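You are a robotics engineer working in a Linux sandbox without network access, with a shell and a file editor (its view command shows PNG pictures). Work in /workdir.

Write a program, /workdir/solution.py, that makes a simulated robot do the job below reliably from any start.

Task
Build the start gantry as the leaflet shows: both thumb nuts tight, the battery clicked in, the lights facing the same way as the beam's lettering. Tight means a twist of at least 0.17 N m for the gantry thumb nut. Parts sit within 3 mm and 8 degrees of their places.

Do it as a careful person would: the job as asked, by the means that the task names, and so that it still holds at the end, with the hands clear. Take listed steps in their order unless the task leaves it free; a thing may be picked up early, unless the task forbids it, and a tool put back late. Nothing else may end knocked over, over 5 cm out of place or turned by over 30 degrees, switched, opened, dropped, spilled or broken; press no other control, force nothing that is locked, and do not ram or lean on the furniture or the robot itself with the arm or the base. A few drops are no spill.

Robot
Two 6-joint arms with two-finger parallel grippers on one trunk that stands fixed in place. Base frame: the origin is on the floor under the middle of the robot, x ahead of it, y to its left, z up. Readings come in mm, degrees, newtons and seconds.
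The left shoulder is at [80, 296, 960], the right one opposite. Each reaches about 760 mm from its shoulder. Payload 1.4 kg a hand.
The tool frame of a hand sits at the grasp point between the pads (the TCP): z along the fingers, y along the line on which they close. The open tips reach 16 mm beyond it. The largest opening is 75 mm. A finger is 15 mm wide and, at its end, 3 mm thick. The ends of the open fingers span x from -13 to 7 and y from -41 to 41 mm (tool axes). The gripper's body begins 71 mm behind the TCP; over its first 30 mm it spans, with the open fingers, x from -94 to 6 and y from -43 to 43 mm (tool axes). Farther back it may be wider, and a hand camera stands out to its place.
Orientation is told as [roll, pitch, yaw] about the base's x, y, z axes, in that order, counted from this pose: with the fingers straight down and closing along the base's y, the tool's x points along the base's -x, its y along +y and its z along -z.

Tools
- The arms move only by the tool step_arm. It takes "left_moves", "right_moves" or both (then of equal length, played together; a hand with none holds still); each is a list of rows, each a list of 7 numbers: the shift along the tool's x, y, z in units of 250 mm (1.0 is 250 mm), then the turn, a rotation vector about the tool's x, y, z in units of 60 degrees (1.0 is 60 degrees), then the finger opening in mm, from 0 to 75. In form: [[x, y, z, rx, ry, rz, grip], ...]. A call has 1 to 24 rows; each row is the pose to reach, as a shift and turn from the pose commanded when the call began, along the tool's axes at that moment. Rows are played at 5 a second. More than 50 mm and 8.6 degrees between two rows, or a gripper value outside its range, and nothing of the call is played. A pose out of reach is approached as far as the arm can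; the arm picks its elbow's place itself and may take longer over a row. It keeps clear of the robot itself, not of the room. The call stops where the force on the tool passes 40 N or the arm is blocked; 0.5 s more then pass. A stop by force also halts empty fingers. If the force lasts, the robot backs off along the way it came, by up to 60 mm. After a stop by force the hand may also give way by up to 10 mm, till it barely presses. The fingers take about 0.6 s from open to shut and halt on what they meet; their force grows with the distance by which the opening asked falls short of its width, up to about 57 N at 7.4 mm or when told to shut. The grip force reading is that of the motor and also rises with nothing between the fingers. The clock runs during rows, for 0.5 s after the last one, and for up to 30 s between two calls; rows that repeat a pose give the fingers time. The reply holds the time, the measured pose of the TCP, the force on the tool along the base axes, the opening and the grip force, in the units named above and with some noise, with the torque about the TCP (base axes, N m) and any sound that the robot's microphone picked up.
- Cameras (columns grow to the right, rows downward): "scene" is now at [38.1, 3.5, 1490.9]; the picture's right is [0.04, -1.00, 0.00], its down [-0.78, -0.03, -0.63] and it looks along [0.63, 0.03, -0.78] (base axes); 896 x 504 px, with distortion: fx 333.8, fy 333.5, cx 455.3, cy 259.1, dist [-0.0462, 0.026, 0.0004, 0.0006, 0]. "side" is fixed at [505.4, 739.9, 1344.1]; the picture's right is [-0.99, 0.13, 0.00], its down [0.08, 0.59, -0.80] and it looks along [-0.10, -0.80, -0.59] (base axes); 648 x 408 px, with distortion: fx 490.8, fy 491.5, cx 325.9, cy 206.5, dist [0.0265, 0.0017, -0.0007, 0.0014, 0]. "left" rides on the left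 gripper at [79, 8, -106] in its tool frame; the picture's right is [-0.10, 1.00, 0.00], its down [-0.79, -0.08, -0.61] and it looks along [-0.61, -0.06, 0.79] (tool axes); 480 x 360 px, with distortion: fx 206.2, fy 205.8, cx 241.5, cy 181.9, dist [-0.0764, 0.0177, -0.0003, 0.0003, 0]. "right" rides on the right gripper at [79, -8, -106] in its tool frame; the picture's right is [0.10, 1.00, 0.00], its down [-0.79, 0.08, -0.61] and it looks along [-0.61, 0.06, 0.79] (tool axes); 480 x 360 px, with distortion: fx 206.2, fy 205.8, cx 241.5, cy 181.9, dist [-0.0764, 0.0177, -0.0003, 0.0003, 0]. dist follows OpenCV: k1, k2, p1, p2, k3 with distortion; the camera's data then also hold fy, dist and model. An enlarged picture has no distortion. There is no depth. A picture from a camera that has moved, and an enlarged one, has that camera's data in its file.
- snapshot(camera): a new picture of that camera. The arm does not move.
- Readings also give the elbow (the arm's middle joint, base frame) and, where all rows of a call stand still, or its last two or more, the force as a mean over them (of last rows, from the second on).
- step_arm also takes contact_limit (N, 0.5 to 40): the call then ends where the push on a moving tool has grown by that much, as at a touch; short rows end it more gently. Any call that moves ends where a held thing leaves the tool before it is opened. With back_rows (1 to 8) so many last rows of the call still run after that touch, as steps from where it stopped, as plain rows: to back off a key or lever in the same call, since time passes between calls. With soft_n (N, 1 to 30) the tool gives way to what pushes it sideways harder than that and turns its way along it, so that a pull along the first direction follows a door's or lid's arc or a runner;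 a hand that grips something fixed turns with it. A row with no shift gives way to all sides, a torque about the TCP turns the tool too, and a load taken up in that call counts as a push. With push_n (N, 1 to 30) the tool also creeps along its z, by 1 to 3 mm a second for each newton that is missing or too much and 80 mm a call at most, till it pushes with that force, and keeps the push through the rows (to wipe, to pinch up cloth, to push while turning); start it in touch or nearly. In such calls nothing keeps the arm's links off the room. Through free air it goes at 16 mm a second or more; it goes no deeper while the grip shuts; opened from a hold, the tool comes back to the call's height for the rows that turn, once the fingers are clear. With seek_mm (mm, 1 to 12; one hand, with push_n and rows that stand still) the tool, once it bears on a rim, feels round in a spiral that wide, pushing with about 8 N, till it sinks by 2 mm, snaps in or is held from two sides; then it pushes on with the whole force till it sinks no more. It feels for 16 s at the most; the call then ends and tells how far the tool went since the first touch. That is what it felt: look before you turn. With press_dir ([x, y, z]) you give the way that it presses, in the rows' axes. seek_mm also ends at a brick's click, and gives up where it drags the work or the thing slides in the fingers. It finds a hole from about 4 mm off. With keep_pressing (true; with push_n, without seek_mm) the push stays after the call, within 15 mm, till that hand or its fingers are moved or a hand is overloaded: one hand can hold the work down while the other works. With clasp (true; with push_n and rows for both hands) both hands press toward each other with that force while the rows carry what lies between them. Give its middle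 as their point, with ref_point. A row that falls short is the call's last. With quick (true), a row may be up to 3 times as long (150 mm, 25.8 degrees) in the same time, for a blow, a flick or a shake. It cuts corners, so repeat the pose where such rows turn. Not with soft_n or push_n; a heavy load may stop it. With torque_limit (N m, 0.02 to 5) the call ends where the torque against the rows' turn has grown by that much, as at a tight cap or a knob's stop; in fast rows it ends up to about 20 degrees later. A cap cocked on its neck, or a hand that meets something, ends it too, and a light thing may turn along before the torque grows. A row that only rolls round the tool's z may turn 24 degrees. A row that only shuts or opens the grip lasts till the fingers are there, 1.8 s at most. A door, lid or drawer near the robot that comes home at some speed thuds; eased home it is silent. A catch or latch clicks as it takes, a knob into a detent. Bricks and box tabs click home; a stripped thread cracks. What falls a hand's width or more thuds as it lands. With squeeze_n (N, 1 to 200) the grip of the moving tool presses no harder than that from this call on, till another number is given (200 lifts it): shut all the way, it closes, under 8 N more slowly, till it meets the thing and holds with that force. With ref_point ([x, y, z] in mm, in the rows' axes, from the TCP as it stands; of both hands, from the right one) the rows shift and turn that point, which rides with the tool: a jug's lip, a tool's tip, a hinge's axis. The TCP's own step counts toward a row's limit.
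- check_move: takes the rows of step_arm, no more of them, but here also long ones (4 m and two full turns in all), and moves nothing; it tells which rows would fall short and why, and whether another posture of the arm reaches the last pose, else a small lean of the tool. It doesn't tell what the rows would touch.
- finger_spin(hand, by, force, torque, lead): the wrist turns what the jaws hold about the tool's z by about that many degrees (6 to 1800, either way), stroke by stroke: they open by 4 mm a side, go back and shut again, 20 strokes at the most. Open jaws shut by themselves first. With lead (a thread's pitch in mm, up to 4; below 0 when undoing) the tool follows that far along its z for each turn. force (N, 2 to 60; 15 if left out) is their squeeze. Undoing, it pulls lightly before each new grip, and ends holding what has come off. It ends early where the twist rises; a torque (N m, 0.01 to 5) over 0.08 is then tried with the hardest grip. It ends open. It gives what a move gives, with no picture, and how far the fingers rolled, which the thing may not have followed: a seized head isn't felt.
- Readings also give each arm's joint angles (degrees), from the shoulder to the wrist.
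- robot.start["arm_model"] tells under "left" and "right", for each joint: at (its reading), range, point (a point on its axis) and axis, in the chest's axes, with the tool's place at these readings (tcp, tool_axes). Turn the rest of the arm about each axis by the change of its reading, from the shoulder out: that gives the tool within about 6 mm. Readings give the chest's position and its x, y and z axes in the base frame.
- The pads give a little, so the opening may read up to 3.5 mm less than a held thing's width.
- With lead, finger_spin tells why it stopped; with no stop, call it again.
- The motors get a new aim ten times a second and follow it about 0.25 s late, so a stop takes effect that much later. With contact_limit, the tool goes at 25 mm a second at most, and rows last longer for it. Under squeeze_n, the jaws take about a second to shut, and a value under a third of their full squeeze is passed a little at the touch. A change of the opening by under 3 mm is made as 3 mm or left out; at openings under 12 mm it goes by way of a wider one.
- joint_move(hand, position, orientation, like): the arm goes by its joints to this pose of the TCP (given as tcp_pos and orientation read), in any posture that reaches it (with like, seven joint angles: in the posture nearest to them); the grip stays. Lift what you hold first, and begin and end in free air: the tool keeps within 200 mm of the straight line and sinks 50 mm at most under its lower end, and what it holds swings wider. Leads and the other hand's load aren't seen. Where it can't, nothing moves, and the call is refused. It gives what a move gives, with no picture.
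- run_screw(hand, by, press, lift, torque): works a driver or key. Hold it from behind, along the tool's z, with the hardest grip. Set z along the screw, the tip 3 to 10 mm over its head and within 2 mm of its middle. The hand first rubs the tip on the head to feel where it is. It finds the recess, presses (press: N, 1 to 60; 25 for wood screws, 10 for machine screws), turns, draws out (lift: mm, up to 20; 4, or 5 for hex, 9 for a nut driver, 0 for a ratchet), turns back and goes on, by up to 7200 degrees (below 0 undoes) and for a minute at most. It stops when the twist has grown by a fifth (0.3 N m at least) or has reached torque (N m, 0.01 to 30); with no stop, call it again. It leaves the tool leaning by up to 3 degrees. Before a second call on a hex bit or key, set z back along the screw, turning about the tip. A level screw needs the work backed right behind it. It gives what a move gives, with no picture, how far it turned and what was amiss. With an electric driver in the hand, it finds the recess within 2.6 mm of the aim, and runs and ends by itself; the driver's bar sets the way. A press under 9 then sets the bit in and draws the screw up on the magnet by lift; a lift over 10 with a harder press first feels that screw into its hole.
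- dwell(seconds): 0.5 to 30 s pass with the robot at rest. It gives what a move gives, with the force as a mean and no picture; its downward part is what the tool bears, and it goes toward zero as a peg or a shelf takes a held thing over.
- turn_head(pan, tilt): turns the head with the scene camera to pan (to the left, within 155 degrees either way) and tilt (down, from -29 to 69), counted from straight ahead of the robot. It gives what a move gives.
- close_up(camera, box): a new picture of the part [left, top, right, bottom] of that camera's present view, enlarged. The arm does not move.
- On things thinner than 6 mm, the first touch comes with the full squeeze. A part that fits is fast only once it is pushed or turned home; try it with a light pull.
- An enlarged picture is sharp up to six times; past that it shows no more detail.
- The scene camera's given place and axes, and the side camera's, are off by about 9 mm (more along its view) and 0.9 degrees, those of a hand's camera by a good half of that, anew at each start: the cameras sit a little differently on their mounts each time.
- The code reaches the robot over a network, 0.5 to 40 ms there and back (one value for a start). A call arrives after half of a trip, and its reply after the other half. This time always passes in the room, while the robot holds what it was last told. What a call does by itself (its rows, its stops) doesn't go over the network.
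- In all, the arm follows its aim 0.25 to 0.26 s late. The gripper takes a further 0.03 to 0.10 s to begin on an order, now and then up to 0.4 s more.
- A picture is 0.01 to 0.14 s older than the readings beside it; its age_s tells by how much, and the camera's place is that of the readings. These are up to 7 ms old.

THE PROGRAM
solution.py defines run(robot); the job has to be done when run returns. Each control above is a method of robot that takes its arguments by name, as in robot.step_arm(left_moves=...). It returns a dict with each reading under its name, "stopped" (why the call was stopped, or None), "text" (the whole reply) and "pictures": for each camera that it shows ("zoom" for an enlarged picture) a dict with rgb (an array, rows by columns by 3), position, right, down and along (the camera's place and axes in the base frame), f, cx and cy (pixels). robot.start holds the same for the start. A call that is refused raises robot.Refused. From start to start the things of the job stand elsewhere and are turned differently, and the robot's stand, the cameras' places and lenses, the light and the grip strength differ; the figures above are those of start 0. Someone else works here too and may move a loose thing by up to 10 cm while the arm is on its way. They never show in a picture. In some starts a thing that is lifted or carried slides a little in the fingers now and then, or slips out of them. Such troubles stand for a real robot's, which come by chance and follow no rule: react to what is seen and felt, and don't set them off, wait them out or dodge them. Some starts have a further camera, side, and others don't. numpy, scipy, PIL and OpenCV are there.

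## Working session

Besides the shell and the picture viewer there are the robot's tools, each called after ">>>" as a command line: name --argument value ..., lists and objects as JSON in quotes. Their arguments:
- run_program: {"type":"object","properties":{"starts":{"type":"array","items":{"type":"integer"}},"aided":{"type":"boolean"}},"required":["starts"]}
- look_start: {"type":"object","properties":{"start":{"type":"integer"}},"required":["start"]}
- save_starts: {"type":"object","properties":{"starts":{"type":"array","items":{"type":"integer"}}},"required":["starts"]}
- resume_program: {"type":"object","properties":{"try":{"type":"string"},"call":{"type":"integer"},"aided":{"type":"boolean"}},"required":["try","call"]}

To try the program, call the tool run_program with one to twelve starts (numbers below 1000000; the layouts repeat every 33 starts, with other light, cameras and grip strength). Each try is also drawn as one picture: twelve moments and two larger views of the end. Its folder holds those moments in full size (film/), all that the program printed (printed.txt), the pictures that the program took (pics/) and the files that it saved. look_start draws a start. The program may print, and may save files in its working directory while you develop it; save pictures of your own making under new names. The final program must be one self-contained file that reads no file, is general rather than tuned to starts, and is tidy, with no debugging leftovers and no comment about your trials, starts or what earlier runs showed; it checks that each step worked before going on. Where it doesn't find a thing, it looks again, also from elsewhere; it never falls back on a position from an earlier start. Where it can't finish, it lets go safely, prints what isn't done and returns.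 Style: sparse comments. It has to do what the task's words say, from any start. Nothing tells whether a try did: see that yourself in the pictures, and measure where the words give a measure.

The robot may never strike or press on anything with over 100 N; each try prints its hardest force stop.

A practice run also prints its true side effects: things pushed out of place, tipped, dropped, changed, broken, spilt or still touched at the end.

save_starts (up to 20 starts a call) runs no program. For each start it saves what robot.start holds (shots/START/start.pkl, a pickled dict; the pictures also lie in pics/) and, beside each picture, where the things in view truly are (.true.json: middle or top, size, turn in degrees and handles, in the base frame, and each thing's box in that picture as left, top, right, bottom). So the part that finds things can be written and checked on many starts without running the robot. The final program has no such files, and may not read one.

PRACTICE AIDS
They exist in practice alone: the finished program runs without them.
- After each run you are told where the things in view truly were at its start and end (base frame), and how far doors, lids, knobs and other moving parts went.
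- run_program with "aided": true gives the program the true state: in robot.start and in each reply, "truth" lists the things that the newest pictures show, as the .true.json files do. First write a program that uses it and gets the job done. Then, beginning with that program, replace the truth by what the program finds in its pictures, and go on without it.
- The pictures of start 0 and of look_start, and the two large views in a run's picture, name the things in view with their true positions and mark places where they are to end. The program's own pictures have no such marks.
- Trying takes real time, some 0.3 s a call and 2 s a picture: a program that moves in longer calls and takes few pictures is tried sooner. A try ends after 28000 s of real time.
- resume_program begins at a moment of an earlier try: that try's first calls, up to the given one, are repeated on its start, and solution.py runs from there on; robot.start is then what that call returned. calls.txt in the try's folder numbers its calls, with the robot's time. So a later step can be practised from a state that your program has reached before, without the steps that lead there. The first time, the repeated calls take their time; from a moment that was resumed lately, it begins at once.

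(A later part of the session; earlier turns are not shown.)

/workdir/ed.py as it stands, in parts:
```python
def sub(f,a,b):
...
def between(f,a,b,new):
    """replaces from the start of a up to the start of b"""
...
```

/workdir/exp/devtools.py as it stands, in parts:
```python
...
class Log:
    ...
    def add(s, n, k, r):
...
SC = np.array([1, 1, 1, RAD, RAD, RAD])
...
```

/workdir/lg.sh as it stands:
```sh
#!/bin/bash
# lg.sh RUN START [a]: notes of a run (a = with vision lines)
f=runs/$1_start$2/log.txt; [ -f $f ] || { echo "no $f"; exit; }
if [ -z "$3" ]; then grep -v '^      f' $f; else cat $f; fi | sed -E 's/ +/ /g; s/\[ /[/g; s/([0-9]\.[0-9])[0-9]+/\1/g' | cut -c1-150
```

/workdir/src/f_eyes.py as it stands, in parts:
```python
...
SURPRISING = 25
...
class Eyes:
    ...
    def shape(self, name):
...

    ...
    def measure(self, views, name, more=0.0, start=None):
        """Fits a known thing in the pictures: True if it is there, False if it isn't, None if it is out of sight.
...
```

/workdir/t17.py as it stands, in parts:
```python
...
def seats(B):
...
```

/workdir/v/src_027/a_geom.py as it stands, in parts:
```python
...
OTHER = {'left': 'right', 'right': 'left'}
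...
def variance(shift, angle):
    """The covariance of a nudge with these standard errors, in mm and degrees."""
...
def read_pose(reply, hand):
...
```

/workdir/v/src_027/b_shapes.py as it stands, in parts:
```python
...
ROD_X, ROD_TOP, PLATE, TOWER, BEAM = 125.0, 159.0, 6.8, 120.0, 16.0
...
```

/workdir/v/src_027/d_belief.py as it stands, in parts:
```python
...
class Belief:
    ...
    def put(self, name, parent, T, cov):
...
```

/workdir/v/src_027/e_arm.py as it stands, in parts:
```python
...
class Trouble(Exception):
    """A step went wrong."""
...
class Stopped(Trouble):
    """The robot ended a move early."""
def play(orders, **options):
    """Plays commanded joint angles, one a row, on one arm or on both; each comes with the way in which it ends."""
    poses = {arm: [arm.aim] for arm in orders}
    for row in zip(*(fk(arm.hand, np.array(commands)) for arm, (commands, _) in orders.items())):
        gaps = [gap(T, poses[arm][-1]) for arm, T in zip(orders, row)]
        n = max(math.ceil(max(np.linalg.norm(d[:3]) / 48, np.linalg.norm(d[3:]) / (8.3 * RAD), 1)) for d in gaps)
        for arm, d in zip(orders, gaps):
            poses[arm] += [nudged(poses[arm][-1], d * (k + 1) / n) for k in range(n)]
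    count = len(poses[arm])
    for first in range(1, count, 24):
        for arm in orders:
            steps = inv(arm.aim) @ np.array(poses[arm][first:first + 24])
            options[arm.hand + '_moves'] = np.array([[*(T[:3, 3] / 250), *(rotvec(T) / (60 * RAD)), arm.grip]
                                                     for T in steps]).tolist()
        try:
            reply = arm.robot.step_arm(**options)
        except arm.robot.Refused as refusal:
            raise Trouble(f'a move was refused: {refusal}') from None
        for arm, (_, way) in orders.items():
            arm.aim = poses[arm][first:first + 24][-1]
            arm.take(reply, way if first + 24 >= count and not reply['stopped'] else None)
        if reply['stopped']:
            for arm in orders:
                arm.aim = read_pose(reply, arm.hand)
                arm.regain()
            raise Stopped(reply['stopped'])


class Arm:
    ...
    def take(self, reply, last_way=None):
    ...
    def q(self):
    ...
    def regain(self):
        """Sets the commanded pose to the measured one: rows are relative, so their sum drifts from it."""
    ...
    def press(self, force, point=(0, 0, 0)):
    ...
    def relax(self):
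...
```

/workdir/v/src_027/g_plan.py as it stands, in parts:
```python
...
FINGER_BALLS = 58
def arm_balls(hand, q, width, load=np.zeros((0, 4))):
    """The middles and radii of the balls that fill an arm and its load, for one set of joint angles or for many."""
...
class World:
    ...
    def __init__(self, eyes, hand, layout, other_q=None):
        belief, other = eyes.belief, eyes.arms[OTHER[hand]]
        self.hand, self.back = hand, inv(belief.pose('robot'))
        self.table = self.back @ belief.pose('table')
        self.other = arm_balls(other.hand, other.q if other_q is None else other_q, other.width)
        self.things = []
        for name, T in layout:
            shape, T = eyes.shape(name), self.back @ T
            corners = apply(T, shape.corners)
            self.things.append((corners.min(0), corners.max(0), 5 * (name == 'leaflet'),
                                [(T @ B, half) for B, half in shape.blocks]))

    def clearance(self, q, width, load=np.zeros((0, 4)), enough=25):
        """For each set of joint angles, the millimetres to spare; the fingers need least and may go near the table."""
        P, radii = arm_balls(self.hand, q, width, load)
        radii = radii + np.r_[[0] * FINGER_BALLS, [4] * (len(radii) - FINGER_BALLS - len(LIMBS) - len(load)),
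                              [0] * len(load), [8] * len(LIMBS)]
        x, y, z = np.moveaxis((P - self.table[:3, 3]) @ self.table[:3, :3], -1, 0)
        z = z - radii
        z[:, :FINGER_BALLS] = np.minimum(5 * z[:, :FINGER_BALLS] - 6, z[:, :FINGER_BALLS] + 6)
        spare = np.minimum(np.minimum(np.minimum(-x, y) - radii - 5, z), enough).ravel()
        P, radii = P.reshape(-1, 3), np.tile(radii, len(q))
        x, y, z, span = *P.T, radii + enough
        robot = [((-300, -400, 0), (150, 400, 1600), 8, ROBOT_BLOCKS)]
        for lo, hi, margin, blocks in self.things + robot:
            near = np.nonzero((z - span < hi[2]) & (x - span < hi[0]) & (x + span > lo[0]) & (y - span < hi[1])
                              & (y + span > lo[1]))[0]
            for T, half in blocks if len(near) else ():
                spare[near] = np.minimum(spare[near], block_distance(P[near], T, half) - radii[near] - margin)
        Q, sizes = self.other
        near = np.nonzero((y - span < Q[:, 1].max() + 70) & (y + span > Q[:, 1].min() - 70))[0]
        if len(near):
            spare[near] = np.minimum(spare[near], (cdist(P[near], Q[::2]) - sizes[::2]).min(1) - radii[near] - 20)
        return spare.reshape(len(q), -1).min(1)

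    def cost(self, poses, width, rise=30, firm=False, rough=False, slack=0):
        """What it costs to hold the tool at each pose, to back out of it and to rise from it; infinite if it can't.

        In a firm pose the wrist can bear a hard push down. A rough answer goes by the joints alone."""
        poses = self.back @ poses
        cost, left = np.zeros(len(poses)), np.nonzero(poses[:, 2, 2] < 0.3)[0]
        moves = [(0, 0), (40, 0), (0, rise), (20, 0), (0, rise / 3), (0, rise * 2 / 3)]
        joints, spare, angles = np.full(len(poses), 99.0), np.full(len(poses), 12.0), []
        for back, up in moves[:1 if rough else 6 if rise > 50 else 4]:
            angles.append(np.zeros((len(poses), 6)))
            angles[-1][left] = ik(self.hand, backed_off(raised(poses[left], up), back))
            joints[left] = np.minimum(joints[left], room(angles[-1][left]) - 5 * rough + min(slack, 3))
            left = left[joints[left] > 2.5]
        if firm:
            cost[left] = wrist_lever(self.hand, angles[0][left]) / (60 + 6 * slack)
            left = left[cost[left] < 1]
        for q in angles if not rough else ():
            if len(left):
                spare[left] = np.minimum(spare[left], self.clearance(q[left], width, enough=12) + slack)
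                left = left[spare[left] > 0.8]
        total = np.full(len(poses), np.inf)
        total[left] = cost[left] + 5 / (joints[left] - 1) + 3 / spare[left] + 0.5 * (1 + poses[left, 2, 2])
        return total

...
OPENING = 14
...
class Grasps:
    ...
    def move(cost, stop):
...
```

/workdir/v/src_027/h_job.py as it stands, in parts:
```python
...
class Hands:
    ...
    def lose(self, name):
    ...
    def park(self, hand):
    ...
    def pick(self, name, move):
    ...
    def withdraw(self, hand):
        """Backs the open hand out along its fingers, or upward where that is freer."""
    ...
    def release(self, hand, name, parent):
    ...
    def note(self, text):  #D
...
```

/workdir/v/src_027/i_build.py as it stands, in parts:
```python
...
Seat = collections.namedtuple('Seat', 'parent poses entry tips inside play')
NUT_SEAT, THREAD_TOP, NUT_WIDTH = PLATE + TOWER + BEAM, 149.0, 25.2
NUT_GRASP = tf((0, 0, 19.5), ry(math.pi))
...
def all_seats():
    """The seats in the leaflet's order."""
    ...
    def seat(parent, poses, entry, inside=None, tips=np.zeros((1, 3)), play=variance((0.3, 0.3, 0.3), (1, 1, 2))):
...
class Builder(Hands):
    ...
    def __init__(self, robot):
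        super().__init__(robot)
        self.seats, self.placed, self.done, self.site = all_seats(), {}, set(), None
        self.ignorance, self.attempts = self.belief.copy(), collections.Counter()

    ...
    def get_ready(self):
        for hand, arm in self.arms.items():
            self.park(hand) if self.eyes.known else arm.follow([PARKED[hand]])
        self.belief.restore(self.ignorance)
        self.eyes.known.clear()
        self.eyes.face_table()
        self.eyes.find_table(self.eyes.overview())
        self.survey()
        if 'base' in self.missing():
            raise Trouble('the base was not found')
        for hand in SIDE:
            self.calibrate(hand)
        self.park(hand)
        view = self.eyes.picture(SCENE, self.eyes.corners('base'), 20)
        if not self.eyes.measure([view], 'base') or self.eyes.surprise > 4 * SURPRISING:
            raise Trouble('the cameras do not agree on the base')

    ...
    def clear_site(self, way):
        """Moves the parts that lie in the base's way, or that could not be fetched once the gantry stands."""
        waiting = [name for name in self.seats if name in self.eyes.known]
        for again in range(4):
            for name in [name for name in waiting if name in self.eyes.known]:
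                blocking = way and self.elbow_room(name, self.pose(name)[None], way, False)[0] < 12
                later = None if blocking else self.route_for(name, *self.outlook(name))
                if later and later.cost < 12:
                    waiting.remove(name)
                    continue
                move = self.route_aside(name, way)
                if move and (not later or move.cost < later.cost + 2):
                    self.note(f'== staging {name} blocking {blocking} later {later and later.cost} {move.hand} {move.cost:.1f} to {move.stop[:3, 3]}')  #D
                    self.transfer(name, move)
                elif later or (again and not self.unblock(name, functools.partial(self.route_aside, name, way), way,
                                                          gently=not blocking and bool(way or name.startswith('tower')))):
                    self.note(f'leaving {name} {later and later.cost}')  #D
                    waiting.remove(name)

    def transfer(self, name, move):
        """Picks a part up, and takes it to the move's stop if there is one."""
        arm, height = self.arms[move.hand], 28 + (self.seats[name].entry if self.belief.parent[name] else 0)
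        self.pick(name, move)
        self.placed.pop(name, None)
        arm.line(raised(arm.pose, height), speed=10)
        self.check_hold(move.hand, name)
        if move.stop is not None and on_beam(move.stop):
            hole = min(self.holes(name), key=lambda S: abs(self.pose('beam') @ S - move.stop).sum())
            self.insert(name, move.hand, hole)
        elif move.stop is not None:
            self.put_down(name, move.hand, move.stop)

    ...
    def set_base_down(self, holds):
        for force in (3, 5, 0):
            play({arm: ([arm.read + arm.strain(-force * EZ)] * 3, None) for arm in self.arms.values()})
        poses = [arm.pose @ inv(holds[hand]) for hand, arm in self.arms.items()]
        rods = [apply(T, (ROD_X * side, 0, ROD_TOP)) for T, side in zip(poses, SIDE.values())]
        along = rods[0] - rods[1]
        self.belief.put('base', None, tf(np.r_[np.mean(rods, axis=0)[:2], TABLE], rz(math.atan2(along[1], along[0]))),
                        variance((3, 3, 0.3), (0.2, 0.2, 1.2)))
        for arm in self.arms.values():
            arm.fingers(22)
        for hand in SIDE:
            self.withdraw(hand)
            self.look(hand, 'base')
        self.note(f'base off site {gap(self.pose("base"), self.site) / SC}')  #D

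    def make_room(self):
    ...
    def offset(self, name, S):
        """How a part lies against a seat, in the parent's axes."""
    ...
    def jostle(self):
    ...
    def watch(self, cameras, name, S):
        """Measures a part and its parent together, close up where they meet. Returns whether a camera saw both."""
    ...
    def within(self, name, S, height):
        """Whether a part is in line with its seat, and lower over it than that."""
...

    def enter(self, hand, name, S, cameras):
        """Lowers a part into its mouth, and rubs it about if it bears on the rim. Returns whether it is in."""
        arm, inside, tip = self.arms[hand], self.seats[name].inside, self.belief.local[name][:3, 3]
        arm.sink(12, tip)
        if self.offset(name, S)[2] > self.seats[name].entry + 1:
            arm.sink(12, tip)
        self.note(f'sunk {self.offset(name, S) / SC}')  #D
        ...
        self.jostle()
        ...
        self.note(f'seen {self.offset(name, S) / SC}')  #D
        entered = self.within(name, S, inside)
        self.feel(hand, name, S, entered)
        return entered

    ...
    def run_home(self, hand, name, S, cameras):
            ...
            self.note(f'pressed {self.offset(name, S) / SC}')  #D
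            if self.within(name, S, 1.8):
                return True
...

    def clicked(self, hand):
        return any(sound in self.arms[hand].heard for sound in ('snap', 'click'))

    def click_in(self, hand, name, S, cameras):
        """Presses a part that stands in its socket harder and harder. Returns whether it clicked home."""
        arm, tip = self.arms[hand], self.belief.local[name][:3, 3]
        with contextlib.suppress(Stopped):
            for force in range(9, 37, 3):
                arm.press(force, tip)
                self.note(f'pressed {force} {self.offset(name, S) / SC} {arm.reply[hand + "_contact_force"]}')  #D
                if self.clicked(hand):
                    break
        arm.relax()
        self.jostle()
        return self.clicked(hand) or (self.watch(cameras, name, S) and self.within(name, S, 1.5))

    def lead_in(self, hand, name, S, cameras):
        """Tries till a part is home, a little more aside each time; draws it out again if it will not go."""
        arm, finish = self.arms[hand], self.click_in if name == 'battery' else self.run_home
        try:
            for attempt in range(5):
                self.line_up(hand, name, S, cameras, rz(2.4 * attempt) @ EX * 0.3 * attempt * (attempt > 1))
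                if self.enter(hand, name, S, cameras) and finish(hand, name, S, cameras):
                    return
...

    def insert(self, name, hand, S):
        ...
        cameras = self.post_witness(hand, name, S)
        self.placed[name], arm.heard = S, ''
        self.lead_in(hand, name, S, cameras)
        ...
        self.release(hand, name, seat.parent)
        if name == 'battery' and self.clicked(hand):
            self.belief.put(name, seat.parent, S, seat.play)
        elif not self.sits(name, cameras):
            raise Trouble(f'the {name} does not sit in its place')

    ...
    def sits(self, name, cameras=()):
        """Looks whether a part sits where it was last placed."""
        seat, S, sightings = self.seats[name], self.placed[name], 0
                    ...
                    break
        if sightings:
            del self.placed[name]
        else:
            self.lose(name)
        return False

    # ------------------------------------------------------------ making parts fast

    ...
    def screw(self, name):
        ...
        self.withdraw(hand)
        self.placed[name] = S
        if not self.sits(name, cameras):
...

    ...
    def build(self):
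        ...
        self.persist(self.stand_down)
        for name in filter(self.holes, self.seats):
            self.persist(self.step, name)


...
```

```bash
cd /workdir; grep -n "prior = np.linalg.inv(variance((10" v/src_0*/f_eyes.py | cut -c1-150; ./lg.sh 027 57 a | grep -vE 'f[0-9]+ .* (left|right) (left|right) ' | awk '/shove nut/{p=1} p' | cut -c1-130 | head -50
```

```text
v/src_024/f_eyes.py:309:        prior = np.linalg.inv(variance((10, 10, 5), (1.5, 1.5, 12)))
v/src_025/f_eyes.py:311:        prior = np.linalg.inv(variance((10, 10, 5), (1.5, 1.5, 12)))
v/src_026/f_eyes.py:317:        prior = np.linalg.inv(variance((10, 10, 5), (1.5, 1.5, 12)))
v/src_027/f_eyes.py:318:        prior = np.linalg.inv(variance((10, 10, 1.2), (1, 1, 12)))
 396 [409] == shove nut 1 left 5.7 tilt 55 by [-73.6 42.5 0. ] 4
 f195 415 t408 left nut 1 b0.8 c0.9 L138 [7.9 0.7 -0.6 0.2 -1.6 -23.8] id
 f196 415 t408 left nut 1 b0.8 c0.9 L137 [1.2 -1.5 2.6 -0. -0.7 6.5]
 f197 418 t410 left nut 1 b0.3 c-0.6 L57 [0.3 3. 1.7 0. -0.3 -0. ]
 410 [418] TROUBLE the nut 1 is no longer there
 412 [422] == shove nut 1 left 5.7 tilt 55 by [-73.6 42.5 0. ] 4
 f198 425 t415 left nut 1 b0.8 c0.9 L138 [5. 2.9 -1.4 -0.1 -1.1 -4. ] id
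 f199 425 t415 left nut 1 b0.8 c0.9 L137 [2.7 2.3 -0.5 0.1 -0.2 2.2]
 f200 428 t418 left nut 1 b0.8 c0.4 L100 [3.2 1. -0.3 0.2 -0.3 0.2]
 f201 444 t438 scene nut 1 b0.7 c0.9 L151 [0. 0. 0. 0. 0. 0.] id
 438 [445] == shove nut 1 left 5.8 tilt 55 by [-73.6 42.5 0. ] 4
 f202 448 t444 left nut 1 b0.8 c0.9 L138 [7.2 4.2 -1.5 0.3 -1. -9.8] id
 f203 448 t444 left nut 1 b0.8 c0.9 L137 [2. 2.2 1. 0. -0.4 -6.5]
 f204 451 t447 left nut 1 b0.8 c0.8 L133 [1.7 -0.3 0.2 0.1 -0.3 4.8]
 f205 455 t451 left nut 1 b0.6 c0.1 L50 [1.5 0.4 0. -0.2 -0.2 0.4]
 f206 464 t464 scene nut 1 b0.7 c0.9 L151 [0. 0. 0. 0. 0. 0.] id
 464 [465] == shove nut 1 left 5.8 tilt 55 by [-73.6 42.5 0. ] 4
 f207 468 t470 left nut 1 b0.8 c0.8 L137 [-2.9 0.4 1.7 0.1 -0.5 0.2] id
 f208 468 t470 left nut 1 b0.8 c0.8 L137 [0.3 1.5 0.3 0.2 -0.3 5.9]
 f209 486 t492 scene nut 1 b0.7 c0.9 L151 [0. 0. 0. 0. 0. 0.] id
 492 [487] TROUBLE no way was found to bring the nut 1 to its place
 494 [491] TROUBLE no way was found to bring the nut 1 to its place
 497 [495] TROUBLE no way was found to bring the nut 1 to its place
 499 [499] TROUBLE no way was found to bring the nut 1 to its place
 501 [503] TROUBLE no way was found to bring the nut 1 to its place
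 503 [507] TROUBLE no way was found to bring the nut 1 to its place
```

```bash
cd /workdir; python3 t34.py 027_start57 449 462 left;  python3 t34.py 027_start57 469 484 left; python3 mt.py 027:57 197 200 204 205 206 208; grep -n "def nut_shape" -A12 src/b_shapes.py; ./lg.sh 027 57 | head -30 | cut -c1-120
```

```text
449 9 peak   3.3  18.3 -24.9   6.2  -6.6   5.3 | end   2.9  16.9 -23.4   5.2  -5.7   4.2 | got   2.7  16.4 -23.3   5.2  -5.5   4.5 | z 784.9 F  -4.7   0.5   0.9
451 4 peak  -1.0   1.4   1.1  -1.2   3.1  -3.0 | end  -0.6   0.2   0.4  -0.2   2.2  -2.0 | got  -0.4   0.0  -0.0  -0.0   1.9  -2.0 | z 785.4 F  -3.4   0.7   0.6
452 2 peak   0.0   3.2   0.0   2.4  -2.7   1.0 | end   0.0   0.3   0.0   0.3  -0.5   0.1 | got   0.1   0.3   0.1   0.6  -0.7   0.0 | z 779.3 F   3.2   0.0  -0.4
453 5 peak   0.1   9.3 -14.7   5.8   1.7   0.9 | end   0.1   7.8 -13.1   4.8   0.8   0.3 | got   0.0   7.4 -13.1   5.0   0.7   0.1 | z 772.2 F  -1.4   0.0  -0.3
455 2 peak   0.0   3.4   0.0  -0.0   1.4  -0.0 | end   0.0   0.4   0.0  -0.0   0.1  -0.0 | got   0.0   0.4  -0.1   0.1   0.0  -0.1 | z 767.8 F  -7.9   0.8   1.5
456 4 peak  -0.0   1.9   1.2   4.2   0.3   0.7 | end  -0.0   1.9   1.2   4.2   0.3   0.7 | got  -0.1  -0.0   0.3   1.4   0.1   0.1 | z 761.7 F  -2.4   0.9   3.2
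457 11 peak   3.9 -18.3  41.6 -18.5  -3.4   3.9 | end   3.6 -16.8  40.8 -17.3  -2.4   2.9 | got   3.2 -17.6  40.0 -21.0  -3.2   2.6 | z 749.4 F   4.0  -0.8   1.8
458 6 peak   0.1  -6.1   1.5   4.8   0.4   0.1 | end  -0.1  -4.5   0.8   3.8   0.1  -0.1 | got  -0.1  -4.1   0.1   4.2  -0.2  -0.0 | z 778.4 F   1.6  -1.0   0.3
459 7 peak  -0.7 -10.5  11.7  -3.4   0.9  -0.8 | end  -0.4  -8.8  11.0  -2.2   0.3  -0.3 | got  -0.2  -8.4  10.9  -2.2   0.1  -0.1 | z 799.4 F   2.5   0.3  -0.8
460 16 peak  29.4 -74.8  23.4  87.6  -3.6  62.9 | end  29.0 -73.1  22.7  86.6  -2.7  61.9 | got  29.1 -73.5  22.3  86.7  -2.8  61.8 | z 997.7 F  -0.4  -0.4   0.3
[ 24.07 -25.34  29.39  71.23  -1.15  -1.2 ] [-22.44 -24.94  30.58  66.43   4.17   0.41] [220.7, 367.1, 997.6] [240.6, -361.2, 993.3]
469 9 peak   0.7  17.5 -23.9   7.1   4.7  -3.7 | end   0.3  16.0 -22.4   6.1   3.4  -2.3 | got   0.2  15.5 -21.8   5.3   3.0  -2.3 | z 785.0 F  -5.6   1.2   0.6
471 2 peak  -0.0   3.2  -0.0   1.6   3.6  -1.2 | end  -0.0   0.3  -0.0   0.2   0.8  -0.2 | got  -0.2   0.4  -0.0   0.1   1.3  -0.1 | z 780.5 F  -5.4  -0.3   0.9
472 5 peak   1.2   9.7 -15.9   7.5  -2.3   1.3 | end   0.8   8.2 -14.4   6.4  -1.4   0.4 | got   0.6   7.9 -14.3   6.4  -1.4   0.3 | z 771.8 F  -2.8  -0.2   1.0
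474 2 peak  -0.0   3.2  -0.0   1.5   4.2   1.0 | end  -0.0   0.3  -0.0   0.1   1.2   0.1 | got  -0.1   0.6  -0.1   0.4   1.6   0.0 | z 763.4 F  -6.2   0.1   1.0
475 2 peak  -0.0   0.0  -0.0  -4.4  -1.4  -2.7 | end  -0.0   0.0  -0.0  -0.8  -0.1  -0.6 | got   0.1  -0.1   0.5  -2.0  -0.2  -0.8 | z 767.8 F   3.5  -1.0  -0.5
476 2 peak  -0.0   0.0  -0.0   1.3  -1.4   2.6 | end  -0.0   0.0  -0.0   0.1  -0.1   0.6 | got   0.0  -0.0   0.1  -0.0  -0.1   0.7 | z 767.4 F   6.3  -1.1  -0.6
477 2 peak  -0.0   0.0  -0.0  -0.0  -1.3   1.8 | end  -0.0   0.0  -0.0  -0.0  -0.1   0.4 | got  -0.1   0.1  -0.0   0.0  -0.2   0.4 | z 766.8 F   1.3   0.0  -0.6
478 4 peak  -0.0   2.0   1.2   4.3   0.0   0.7 | end  -0.0   2.0   1.2   4.3   0.0   0.7 | got   0.1  -0.1   0.3   1.1  -0.0   0.0 | z 761.6 F   4.1  -0.9   2.4
479 11 peak   3.5 -18.9  43.1 -19.5  -3.4   3.6 | end   3.1 -17.3  42.3 -18.3  -2.4   2.6 | got   2.8 -17.9  41.0 -22.2  -3.3   2.2 | z 748.9 F   4.9  -0.6   0.7
480 6 peak   0.1  -6.2   1.7   4.7   0.5   0.1 | end  -0.1  -4.5   0.9   3.7   0.1  -0.1 | got  -0.2  -4.4   0.5   3.7  -0.1  -0.1 | z 780.5 F   0.6  -0.9  -0.2
481 7 peak  -1.3 -10.4  12.0  -3.7   1.8  -1.7 | end  -0.9  -8.7  11.2  -2.4   0.8  -0.7 | got  -0.8  -8.3  11.2  -2.5   0.9  -0.8 | z 800.5 F   0.2   0.1  -0.5
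482 21 peak  32.0 -75.6  23.6  89.8 -11.8  68.3 | end  31.6 -73.9  22.9  88.7 -10.8  67.3 | got  31.3 -74.0  22.2  88.9 -11.0  67.2 | z 998.0 F  -0.2   0.4   0.3
[ 23.9  -25.13  29.2   71.32  -1.2   -1.08] [-22.44 -24.94  30.58  66.43   4.17   0.41] [221.3, 366.8, 997.9] [240.6, -361.2, 993.3]
187:def nut_shape():
188-    """The rims run through the middle of the knurl, and the sides along its crests."""
189-    s = Shape(1.0, 2.0, 0.45)
190-    s.prism(ring(D('nutr', 12.1), 36), D('nut0', 0.5), D('nut1', 12.0), ORANGE)
191-    for side in s.edges[2::3]:
192-        side[:, :2] *= D('crest', 1.035)
193-    s.mark(ring(D('insr', 4.6), 16), D('insz', 12.3), ANY)
194-    s.mark(ring(D('nutbore', 2.8), 16), D('insz', 12.3), ANY)
195-    return s.done()
196-
197-
198-def battery_shape():
199-    s = Shape(1.0, 2.0, gloss=D('gloss', 0.14))
 61 [55] site [400. -20.] 100 cost 9.9 from [540.1 -43.8]
 61 [55] site beam [98.2 92.6]
 61 [55] == staging flag blocking True later None right 6.7 to [434.2 -348.9 749. ]
 91 [69] width 17.1 of 18 force 50.0
 105 [80] put down at height -2.7 off [-3.5 -0.4 -2.6 0.1 1.4 -0.6]
 109 [84] leaving beam None
 109 [84] leaving nut 1 None
 134 [105] width 5.6 of 6 force 49.9
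 135 [106] width 5.6 of 6 force 49.5
 138 [107] carry sag {'left': np.float64(12.2), 'right': np.float64(11.9)} weight {'left': 4.0, 'right': 4.0} off [-1.2 
 139 [108] carry sag {'left': np.float64(-4.1), 'right': np.float64(-6.0)} weight {'left': np.float64(7.5), 'right': np.
 143 [109] carry sag {'left': np.float64(-4.8), 'right': np.float64(-9.0)} weight {'left': np.float64(7.5), 'right': np.
 146 [110] carry sag {'left': np.float64(-7.1), 'right': np.float64(-10.0)} weight {'left': np.float64(7.5), 'right': np
 156 [119] base off site [3.8 1.3 -0.0 -0.1 0.2 0.0]
 156 [119] == shove beam left 4.2 tilt 30 by [-73.6 42.5 0. ] 4
 192 [143] leaving nut 1 None
 192 [144] == tower 1: left cost 1.5 tilt 38 stop None
 206 [155] width 23.5 of 24 force 50.1
 212 [161] witness merit 0.9 of 2 from [-46.8 -233.6 23.7]
 229 [187] aligned 2 [-0.7 1.0 154.9 0.3 -0.4 -0.3] way [0.1 -0.1 ] sd [0.4 0.2 0.4 0.1 0.4 0.3]
 231 [188] sunk [1.3 -0.2 141.3 1.3 -2.2 -0.1]
 231 [192] seen [0.8 0.3 141.8 1.1 -2.3 -0.1]
 231 [192] felt [0.7 0.0 141.5 1.1 -2.3 -0.1]
 234 [197] lowered [-0.6 0.2 89.7 0.0 0.0 0. ]
 238 [202] lowered [0.1 0.4 11.0 0.5 -0.1 0.0]
 240 [207] lowered [0.2 -0.1 0.0 0.2 -0.0 0.1 ]
 242 [212] pressed [0.1 -0.1 -0.1 0.2 -0.0 0.1]
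 247 [220] seated ['left camera', 'right camera'] [-0.0 0.0 0.4 0.0 0.0 -0.2]
 247 [221] == tower 2: left cost 1.4 tilt 45 stop None
 264 [234] width 23.5 of 24 force 50.1
```

View /workdir/v/m.png

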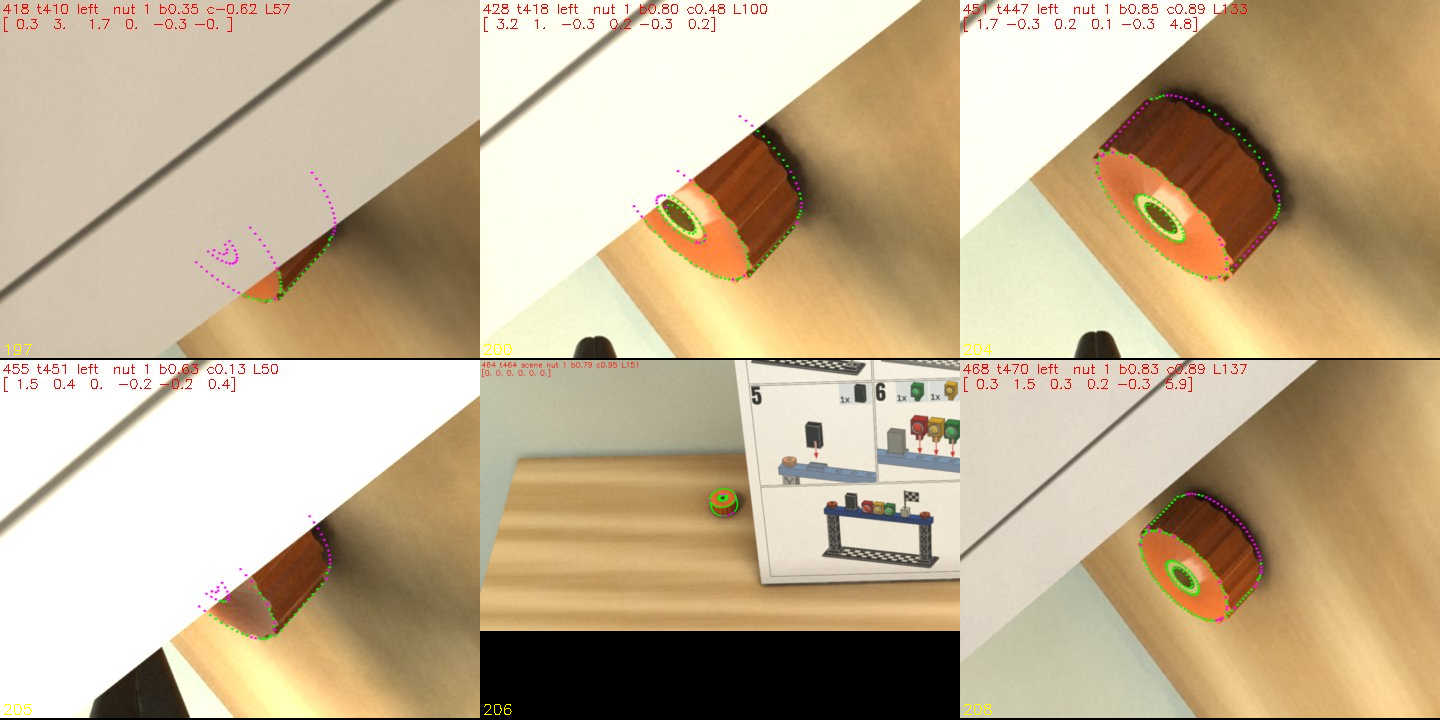

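```bash
cd /workdir; cat exp/e14.py; cat ed.py; ls runs/027_start57 | grep ck; cat build.py; ./lg.sh 027 57 a | awk '/shove beam/{p=1} p' | head -14 | cut -c1-120; grep -n "class Log" -A45 exp/devtools.py
```

```text
CK, FIRST = '/workdir/runs/017_start7/ck0644_stepbattery.pkl', 'battery'
def run(robot):
    r, j = resumed(robot, CK)
    try:
        names = list(j.seats)
        for name in names[names.index(FIRST):]: j.persist(j.step, name)
        for hand in SIDE: j.park(hand)
    except Trouble as e: print('GAVE UP', e)
    except Exception: print(traceback.format_exc()[-900:])
    r.save()
def sub(f,a,b):
    f='/workdir/src/'+f if '/' not in f else f
    s=open(f).read(); assert s.count(a)==1,(f,s.count(a),a); open(f,'w').write(s.replace(a,b))
def between(f,a,b,new):
    """replaces from the start of a up to the start of b"""
    f='/workdir/src/'+f if '/' not in f else f
    s=open(f).read(); assert s.count(a)==1,(f,s.count(a),a); i=s.index(a); j=s.index(b,i+1) if b else len(s); open(f,'w').write(s[:i]+new+s[j:])
ck0000_get_ready.pkl
ck0053_make_room.pkl
ck0142_steptower1.pkl
ck0219_steptower2.pkl
ck0305_stepbeam.pkl
ck0407_stepnut1.pkl
ck0506_stand_down.pkl
f006_rack.jpg
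import sys,re,glob,json,os
"""build.py [extra files]: dev build. build.py final: the tidy program."""
src=''.join(open(f).read() for f in sorted(glob.glob('/workdir/src/*.py')))
src=re.sub(r"D\('\w+', *(-?[\w.]+)\)",r'\1',src)
if sys.argv[1:]==['final']:
    src=''.join(l for l in src.splitlines(True) if not l.rstrip().endswith('#D'))
else:
    src+=open('/workdir/exp/devtools.py').read()+''.join(open(f).read() for f in sys.argv[1:])
open('/workdir/solution.py','w').write(src);compile(src,'solution.py','exec');print(src.count('\n'),'lines')
 156 [119] == shove beam left 4.2 tilt 30 by [-73.6 42.5 0. ] 4
 f047 124 t168 left beam b0.8 c0.8 L1167 [0.5 -1.6 0.2 0.1 -0.7 -0.1] id
 f048 124 t168 left beam b0.8 c0.8 L1167 [0.4 -1.6 0.2 0.1 -0.4 -0.1]
 f049 127 t172 left beam b0.8 c0.9 L1096 [0.8 -0.1 0.1 0.1 0. 0. ]
 f050 131 t175 left beam b0.8 c0.9 L1037 [0.7 -0.4 0.5 -0. -0.1 0.1]
 f051 143 t192 scene beam b0.8 c0.8 L1224 [0. 0. 0. 0. 0. 0.] id
 192 [143] leaving nut 1 None
 192 [144] == tower 1: left cost 1.5 tilt 38 stop None
 f052 147 t199 left tower 1 b0.8 c0.7 L259 [-1.5 4. 0. -0.1 -0.3 -0.2] id
 f053 147 t199 left tower 1 b0.8 c0.7 L260 [-0.8 3.6 -1. 0.2 0.1 -0.2]
 f054 150 t201 left tower 1 b0.8 c0.6 L263 [-1.2 -1.5 -0.3 -0. 0. -0.4]
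 f055 153 t204 left tower 1 b0.8 c0.5 L263 [0.1 0.3 0.2 -0. -0. -0.2]
 206 [155] width 23.5 of 24 force 50.1
 f056 157 t208 left tower 1 b0.8 c0.6 L263 [0.3 0.9 0.1 0.4 -0.2 -0.1]
4:class Log:
5-    before = 0
6-    def __init__(s, robot):
7-        s.r = robot; s.log = []; s.start = robot.start; s.Refused = robot.Refused; s.t = 0; s.n = 0; s.add('start', {}, robot.start)
8-    def add(s, n, k, r):
9-        d = {a: b for a, b in r.items() if a != 'pictures'}
10-        d['pics'] = {c: {a: b for a, b in p.items() if a != 'rgb'} for c, p in r.get('pictures', {}).items()}
11-        s.t = r.get('t', s.t); s.log.append((n, k, d))
12-    def save(s): pickle.dump(s.log, open('log.pkl', 'wb'))
13-    def __getattr__(s, n):
14-        def f(**k):
15-            try: r = getattr(s.r, n)(**k)
16-            except s.Refused as e:
17-                s.add(n, k, {'refused': str(e)}); open('log.txt', 'a').write(f'REFUSED {n} {e}\n'); raise
18-            s.add(n, k, r)
19-            odd = [l for l in r.get('text', '').splitlines() if n != 'close_up' and not l.startswith(('t:', 'left', 'right', 'chest', 'head', 'stops so', 'taken', 'stopped ', 'stopped in'))]
20-            if odd or r.get('stopped'): open('log.txt', 'a').write(f'{s.t:5.0f} [{len(s.log)}] SAYS {(r.get("stopped") or "")[:90]} {odd}\n'[:300].rstrip() + '\n')
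21-            return r
22-        return f
23-np.set_printoptions(precision=2, suppress=True, linewidth=200)
24-SC = np.array([1, 1, 1, RAD, RAD, RAD])
25-def _trace(self, views, name, best, blockers, tried=()):
26-    view = views[0]; im = np.clip(view.image[..., ::-1], 0, 255).astype(np.uint8).copy()
27-    shape = table_shape() if name == 'table' else self.shape(name)
28-    e = seen_edges(view, shape, best.pose, blockers, .5)
29-    if e is not None:
30-        for (u, v), k in zip(e['uv'], edge_terms(view, e, best.pose, .2)[3]): cv2.circle(im, (int(u*16), int(v*16)), 10, (0,255,0) if k > .5 else (255,0,255), -1, cv2.LINE_AA, 4)
31-    n = len(self.robot.log); off = gap(best.pose, self.belief.pose(name)) / SC if name in self.known + list(SIDE) else np.zeros(6)
32-    text = f'{n} t{self.robot.t:.0f} {view.camera[:5]} {name} b{best.backed:.2f} c{best.coloured:.2f} L{best.length:.0f}'
33-    cv2.putText(im, text, (2, 13), 0, .45, (0,0,255), 1); cv2.putText(im, str(off.round(1)), (2, 28), 0, .45, (0,0,255), 1)
34-    self.k = getattr(self, 'k', 0) + 1
35-    cv2.imwrite(f'f{self.k:03d}_{name.replace(" ", "")}.jpg', im, [cv2.IMWRITE_JPEG_QUALITY, 85])
36-    open('log.txt', 'a').write(f'      f{self.k:03d} {text} {off.round(1)}{" id" if tried else ""}\n')
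37-def _note(self, text):
38-    open('log.txt', 'a').write(f'{self.robot.t:5.0f} [{len(self.robot.log)}] {text}\n')
39-if 'Eyes' in globals(): Eyes.trace = _trace
40-if 'Hands' in globals(): Hands.note = _note
41-def checkpoint(j, tag):
42-    n = len(j.robot.log) - 1 + getattr(j.robot, 'before', 0)
43-    s = dict(belief=j.belief.__dict__, eyes={k: getattr(j.eyes, k) for k in ('known', 'phantoms', 'wood')},
44-             lenses={c: {k: (v.shape if k == 'rgb' else v) for k, v in p.items()} for c, p in j.eyes.lenses.items()},
45-             arms={h: {k: ({a: b for a, b in v.items() if a != 'pictures'} if k == 'reply' else v) for k, v in a.__dict__.items() if k not in ('robot', 'belief')} for h, a in j.arms.items()},
46-             job={k: v for k, v in j.__dict__.items() if k in ('placed', 'site', 'done', 'attempts', 'pad_give', 'shoved')}, n=n)
47-    pickle.dump(s, open(f'ck{n:04d}_{tag.replace(" ", "")}.pkl', 'wb'))
48-def resumed(robot, path):
49-    s = pickle.load(open(path, 'rb')); r = Log(robot); r.before = s['n']
```

```bash
cd /workdir; python3 - <<'E'
from ed import *
# a move that falls short
sub('e_arm.py',"""            arm.take(reply, way if first + 24 >= count and not reply['stopped'] else None)
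        if reply['stopped']:
            for arm in orders:
                arm.aim = read_pose(reply, arm.hand)
                arm.regain()
            raise Stopped(reply['stopped'])
""","""            arm.take(reply, way if first + 24 >= count and not stopped else None)
        if stopped:
            for arm in orders:
                arm.aim = read_pose(reply, arm.hand)
                arm.regain()
            raise Stopped(stopped)
""")
sub('e_arm.py',"""        for arm, (_, way) in orders.items():
            arm.aim""","""        stopped = reply['stopped'] or ('out of reach' in reply['text'] and 'a move fell short')
        for arm, (_, way) in orders.items():
            arm.aim""")
# all of the other arm counts
sub('g_plan.py',"""        self.other = arm_balls(other.hand, other.q if other_q is None else other_q, other.width)
""","""        self.other = [np.concatenate([a[:FINGER_BALLS:3], a[FINGER_BALLS:]])
                      for a in arm_balls(other.hand, other.q if other_q is None else other_q, other.width)]
""")
sub('g_plan.py',"(cdist(P[near], Q[::2]) - sizes[::2])","(cdist(P[near], Q) - sizes)")
# shut fingers
sub('g_plan.py',"""        for q in angles if not rough else ():
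            if len(left):
                spare[left] = np.minimum(spare[left], self.clearance(q[left], width, enough=12) + slack)
""","""        for q, opening in [(q, width) for q in angles] + [(angles[0], max(width - OPENING, 1))] if not rough else ():
            if len(left):
                spare[left] = np.minimum(spare[left], self.clearance(q[left], opening, enough=12) + slack)
""")
sub('g_plan.py',"""        \"\"\"What it costs to hold the tool at each pose, to back out of it and to rise from it; infinite if it can't.
""","""        \"\"\"What it costs to shut the fingers at each pose, to back out of it and to rise from it; infinite if it can't.
""")
sub('f_eyes.py',"variance((10, 10, 1.2), (1, 1, 12))","variance((10, 10, 1.2 if shape.reach < 100 else 8), (1, 1, 12))")
sub('i_build.py',"PLATE + TOWER + BEAM, 149.0, 25.2","PLATE + TOWER + BEAM, 150.0, 25.2")
sub('i_build.py',"""        if not self.eyes.measure([view], 'base') or self.eyes.surprise > 4 * SURPRISING:
""","""        self.attempts['base'] += 1
        if not self.eyes.measure([view], 'base') or self.eyes.surprise > SURPRISING * 4 ** self.attempts['base']:
""")
sub('i_build.py',"""    def enter(self, hand, name, S, cameras):
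""","""    def enter(self, hand, name, S, cameras, leeway):
""")
sub('i_build.py',"entered = self.within(name, S, inside)\n","entered = self.within(name, S, inside + leeway)\n")
sub('i_build.py',"self.enter(hand, name, S, cameras) and","self.enter(hand, name, S, cameras, 0.35 * attempt) and")
sub('i_build.py',"if self.within(name, S, 1.8):","if self.within(name, S, 1.8 + 0.5 * again):")
between('i_build.py',"    def clicked(self, hand):","    def lead_in(",'''    def click_in(self, hand, name, S, cameras):
        """Presses a part that stands in its socket harder and harder. Returns whether it clicked home."""
        arm, tip = self.arms[hand], self.belief.local[name][:3, 3]
        self.park(OTHER[hand])
        arm.heard = ''
        with contextlib.suppress(Stopped):
            for force in range(9, 37, 3):
                arm.press(force, tip)
                self.note(f'pressed {force} {self.offset(name, S) / SC} {arm.reply[hand + "_contact_force"]}')  #D
                if 'snap' in arm.heard or 'click' in arm.heard:
                    self.fast.add(name)
                    break
        arm.relax()
        self.jostle()
        return name in self.fast or (self.watch(cameras, name, S) and self.within(name, S, 1.5))

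''')
sub('i_build.py',"self.placed[name], arm.heard = S, ''","self.placed[name] = S")
sub('i_build.py',"""        if name == 'battery' and self.clicked(hand):
            self.belief.put(name, seat.parent, S, seat.play)
        elif not self.sits(name, cameras):
""","""        if not self.sits(name, cameras):
""")
sub('i_build.py','''"""Looks whether a part sits where it was last placed."""''','''"""Looks whether a part sits where it was last placed; one that was made fast need not be made out."""''')
sub('i_build.py',"""        if sightings:
            del self.placed[name]
        else:
            self.lose(name)
        return False
""","""        if sightings:
            self.fast.discard(name)
            del self.placed[name]
        elif name not in self.fast:
            self.lose(name)
        return name in self.fast
""")
sub('i_build.py',"""        self.seats, self.placed, self.done, self.site = all_seats(), {}, set(), None
""","""        self.seats, self.placed, self.fast, self.done, self.site = all_seats(), {}, set(), set(), None
""")
sub('i_build.py',"""        self.placed.pop(name, None)
        arm.line""","""        self.placed.pop(name, None)
        self.fast.discard(name)
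        arm.line""")
sub('i_build.py',"""        self.withdraw(hand)
        self.placed[name] = S
""","""        self.withdraw(hand)
        self.placed[name] = S
        self.fast.add(name)
""")
sub('i_build.py',"for name in filter(self.holes, self.seats):","for name in [name for name, seat in self.seats.items() if seat.parent == 'beam']:")
E
sed -i "s/('placed', 'site', 'done',/('placed', 'site', 'done', 'fast',/" exp/devtools.py; sed -n 48,75p exp/devtools.py; grep -n "reply\[\|text" exp/kin.py t25.py | head; cat all25.sh
```

```text
def resumed(robot, path):
    s = pickle.load(open(path, 'rb')); r = Log(robot); r.before = s['n']
    pics = {c.split()[0]: dict(p, rgb=np.zeros(p['rgb'], np.uint8)) for c, p in s['lenses'].items()}
    r.start = dict(s['arms']['left']['reply'], **{k: v for k, v in s['arms']['right']['reply'].items() if k.startswith('right')}, pictures=pics)
    j = Builder(r); j.belief.__dict__.update(s['belief']); j.eyes.__dict__.update(s['eyes']); j.__dict__.update(s['job']); j.done = set(j.done); j.placed = s['job'].get('fitted', j.placed)
    for h, a in j.arms.items(): a.__dict__.update(s['arms'][h])
    return r, j
if 'Builder' in globals():
    _persist = Builder.persist
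    def _kept(self, step, *args):
        checkpoint(self, step.__name__ + ''.join(args)); return _persist(self, step, *args)
    Builder.persist = _kept
t25.py:3:import traceback,io,contextlib
#!/bin/bash
# all25.sh [suffix]: offline run of all layouts
export OMP_NUM_THREADS=1 OPENBLAS_NUM_THREADS=1
timeout 570 python3 t25.py $(for s in $(seq 0 2 32); do echo $s$1; done) > v/a.txt 2>&1 &
timeout 570 python3 t25.py $(for s in $(seq 1 2 32); do echo $s$1; done) > v/b.txt 2>&1; wait
cat v/a.txt v/b.txt | sort -n | sed -E 's/no way was found to bring the/noway/g; s/ to its place//g; s/TROUBLE/T/g' > v/c.txt
grep ' ok .*\[\]' v/c.txt | awk '{printf "%s(%s,%ss) ",$1,$4,$6}'; echo; grep -v ' ok .*\[\]' v/c.txt | cut -c1-260
```

```bash
cd /workdir; python3 - <<'E'
from ed import *
sub('i_build.py',"""            self.transfer(name, move)
        raise Trouble(f'the {name} was not brought into a fit grasp')
""","""            if name != 'battery' or self.belief.parent[name] is None:
                self.transfer(name, move)
            elif self.press_again(name, move):
                return
        raise Trouble(f'the {name} was not brought into a fit grasp')

    def press_again(self, name, move):
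        \"\"\"Grips a part that seems to stand too high in its socket, and presses it. Returns whether it is home.\"\"\"
        seat = self.seats[name]
        self.pick(name, move)
        S = min(seat.poses, key=lambda S: abs(self.offset(name, S)[5]))
        if not (self.within(name, S, seat.entry + 2) and self.click_in(move.hand, name, S, [move.hand + ' camera'])):
            return False
        self.release(move.hand, name, seat.parent)
        self.belief.put(name, seat.parent, S, seat.play)
        self.placed[name] = S
        self.fast.add(name)
        return True
""")
E
grep -n "stopped" t25.py exp/kin.py | head; grep -n "def gap" -A8 src/a_geom.py; grep -n "def rotvec" -A10 src/a_geom.py; cat t25.py | head -80
```

```text
73:def gap(A, B):
74-    """The nudge that takes B to A."""
75-    return np.r_[A[:3, 3] - B[:3, 3], rotvec(A[:3, :3] @ B[:3, :3].T)]
76-
77-
78-def lever(arm):
79-    """Turns a nudge about one point into the same nudge about a point that lies `arm` away."""
80-    M = np.eye(6)
81-    M[:3, 3:] = np.cross(arm, np.eye(3))
60:def rotvec(R):
61-    return Rotation.from_matrix(R[:3, :3]).as_rotvec()
62-
63-
64-def turn(v):
65-    return cv2.Rodrigues(np.asarray(v, float))[0]
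66-
67-
68-def nudged(T, d):
69-    """T shifted by d[:3] and turned about its own origin by d[3:], both in the outer axes."""
70-    return tf(T[:3, 3] + d[:3], turn(d[3:6]) @ T[:3, :3])
"""offline kinematic run of the whole job: t25.py START[:mod].. ; mod = seed for random tumbling/moving of parts"""
from dev import *
import traceback,io,contextlib
OUT=[]
Hands.note=lambda s,t:OUT.append(t) if t.startswith(('==','TROUBLE','leaving','site','FAKE')) else None
Eyes.trace=lambda *a:None
def fake_play(orders,**o):
    for arm,(c,_) in orders.items():
        arm.belief.read[arm.hand]=np.array(c[-1]);arm.width=max(arm.grip,getattr(arm,'hw',0));arm.aim=fk(arm.hand,np.array(c[-1]));arm.robot.t+=.2*len(c)+.5
import dev;dev.play=fake_play
class V:
    def __init__(s,c): s.camera=c
Eyes.picture=lambda s,c,*a:V(c);Eyes.measure=lambda *a,**k:True
Hands.review=lambda *a:None;Hands.recognise=lambda *a:True
Arm.settle=lambda s,T,*a,**k:(s.line(T),True)[1]
Arm.sink=lambda *a:0;Arm.wiggle=lambda *a:0
Arm.regain=lambda s:None
def _press(s,*a): s.heard='snap'
Arm.press=_press
def shut(s,hand,name,width,squeeze=0):
    a=s.arms[hand];a.hw=width;a.fingers(0);a.reply={hand+'_contact_force':0}
Hands.shut=shut
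_f=Arm.fingers
def fingers(s,w,**k):
    if w>0: s.hw=0
    _f(s,w)
Arm.fingers=fingers
def enter(s,hand,name,S,c): s.arms[hand].line(s.tool(name,S,0));return True
Builder.enter=enter;Builder.run_home=lambda *a:True
def screw(s,name):
    hand=max(SIDE,key=lambda h:len(s.stroke(h,name)[0]));tools,path=s.stroke(hand,name);s.note(f'== screw {hand} {7.8*len(path):.0f}')
    if len(path)<6: raise Trouble('no stroke')
    s.park(OTHER[hand]);s.approach(hand,name,inv(s.pose(name))@tools[2],NUT_WIDTH+OPENING);s.withdraw(hand)
    s.placed[name]=tf(np.r_[s.placed[name][:2,3],NUT_SEAT]);s.sits(name,[hand+' camera'])
Builder.screw=screw
_sh,_shs=Hands.shove,Hands.shoves
def shove(s,name,*k):
    opts=_shs(s,name);srch=s.search
    def search(w):
        t=[t for t in OUT if t.startswith('== shove')][-1];e=[o[3] for o in opts if f'by {o[1]}' in t][0]
        s.belief.put(name,None,e,np.eye(6)*1e-6);s.eyes.known.append(name);srch(w)
    s.search=search
    try: return _sh(s,name,*k)
    finally: del s.search
Hands.shove=shove
_sb=Builder.set_base_down
def sb(s,holds): _sb(s,holds)
Arm.strain=lambda *a,**k:np.zeros(6)
_cmd=Arm.commands
Arm.commands=lambda s,p,f=0:_cmd(s,p)
START=pickle.load(open('shots/0/start.pkl','rb'))
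class R: start=START;Refused=KeyError;t=0
def layout(s):
    f=f'v/layout{s}.pkl'
    if not os.path.exists(f):
        c=pickle.load(open(sorted(glob.glob(f'runs/*_start{s}/ck*make_room*'))[-1],'rb'));b=Belief();b.__dict__.update(c['belief'])
        pickle.dump(({n:b.pose(n) for n in c['eyes']['known']},b.pose('table')),open(f,'wb'))
    return pickle.load(open(f,'rb'))
BASE=Builder(R())
def fresh(s,mod=None):
    j=copy.copy(BASE);j.robot=R();j.belief=Belief();j.arms={h:Arm(j.robot,j.belief,h) for h in SIDE};j.eyes=Eyes(j.robot,j.belief,j.arms,j.things)
    j.seats,j.placed,j.done,j.site=all_seats(),{},set(),None;j.attempts=collections.Counter();j.shoved=collections.Counter();j.grasps={n:copy.copy(g) for n,g in BASE.grasps.items()}
    for h in SIDE: j.belief.errors[h]*=0;j.belief.read[h]=PARKED[h].copy()
    j.belief.put(SCENE,'robot',tf((40,0,1490)),np.eye(6)*1e-6)
    th,table=layout(s);j.belief.put('table',None,table,np.eye(6)*1e-6)
    for n,T in th.items(): j.belief.put(n,None,T,np.eye(6)*1e-6);j.eyes.known.append(n)
    if mod is not None:
        rng=np.random.default_rng(mod*100+s)
        for n in j.seats:
            if n not in th or rng.random()<.35:
                t=j.things[n]
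                for _ in range(200):
                    Rr=t.rests[rng.integers(len(t.rests))][0] if n.endswith(('light','flag')) else t.rests[0][0]
                    p=(j.pose(n)[:2,3] if n in th else np.array([450,0]))+rng.uniform(-70,70,2)
                    T=resting(t.shape,rz(rng.uniform(0,7) if n!='beam' else heading(j.pose(n))+rng.normal()*.2)@Rr,p)
                    if j.elbow_room(n,T[None],j.layout(n))[0]>12: break
                j.belief.put(n,None,T,np.eye(6)*1e-6);n in j.eyes.known or j.eyes.known.append(n)
    return j
def short(t):
    import re
```

```bash
cd /workdir; sed -i 's/def enter(s,hand,name,S,c):/def enter(s,hand,name,S,c,l):/; s/j.attempts=collections.Counter();/j.attempts=collections.Counter();j.fast=set();j.misses=collections.Counter();/' t25.py; cp v/c.txt v/c_before.txt; ./all25.sh; echo; grep ' ok .*\[\]' v/c_before.txt | awk '{printf "%s(%s,%ss) ",$1,$4,$6}'
```

```text
1(14,31s) 2(14,11s) 4(15,18s) 5(14,32s) 6(16,20s) 7(12,13s) 8(14,14s) 9(12,10s) 10(15,17s) 11(16,21s) 12(15,18s) 13(14,10s) 14(15,18s) 15(16,21s) 16(13,12s) 17(11,6s) 18(14,15s) 19(14,19s) 20(12,9s) 21(15,22s) 22(13,12s) 23(15,20s) 25(13,17s) 26(13,14s) 27(14,16s) 28(13,10s) 29(12,9s) 30(13,18s) 31(15,20s) 32(14,23s) 
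0 ok picks 16 cpu 19 ['leaving battery None', 'shove battery L 5 t55 by [-42 73 0 ] 4']
3 ok picks 16 cpu 11 ['leaving nut 2 None', 'shove nut 2 L 13 t55 by [-38 22 0 ] 4']
24 ok picks 18 cpu 21 ['leaving beam None', 'leaving nut 1 None', 'shove beam L 4 t30 by [-73 42 0 ] 4', 'shove nut 1 L 5 t55 by [-73 42 0 ] 4']

1(14,29s) 2(14,10s) 4(15,18s) 5(14,33s) 6(16,21s) 7(12,13s) 8(14,14s) 9(12,11s) 10(15,17s) 11(16,24s) 12(15,20s) 13(14,11s) 14(15,20s) 15(16,22s) 16(13,13s) 17(11,6s) 18(14,15s) 19(14,18s) 20(11,6s) 21(15,20s) 22(13,12s) 23(15,21s) 25(13,17s) 26(13,14s) 27(14,17s) 28(12,9s) 29(12,9s) 30(13,19s) 31(15,20s) 32(14,25s) 
```

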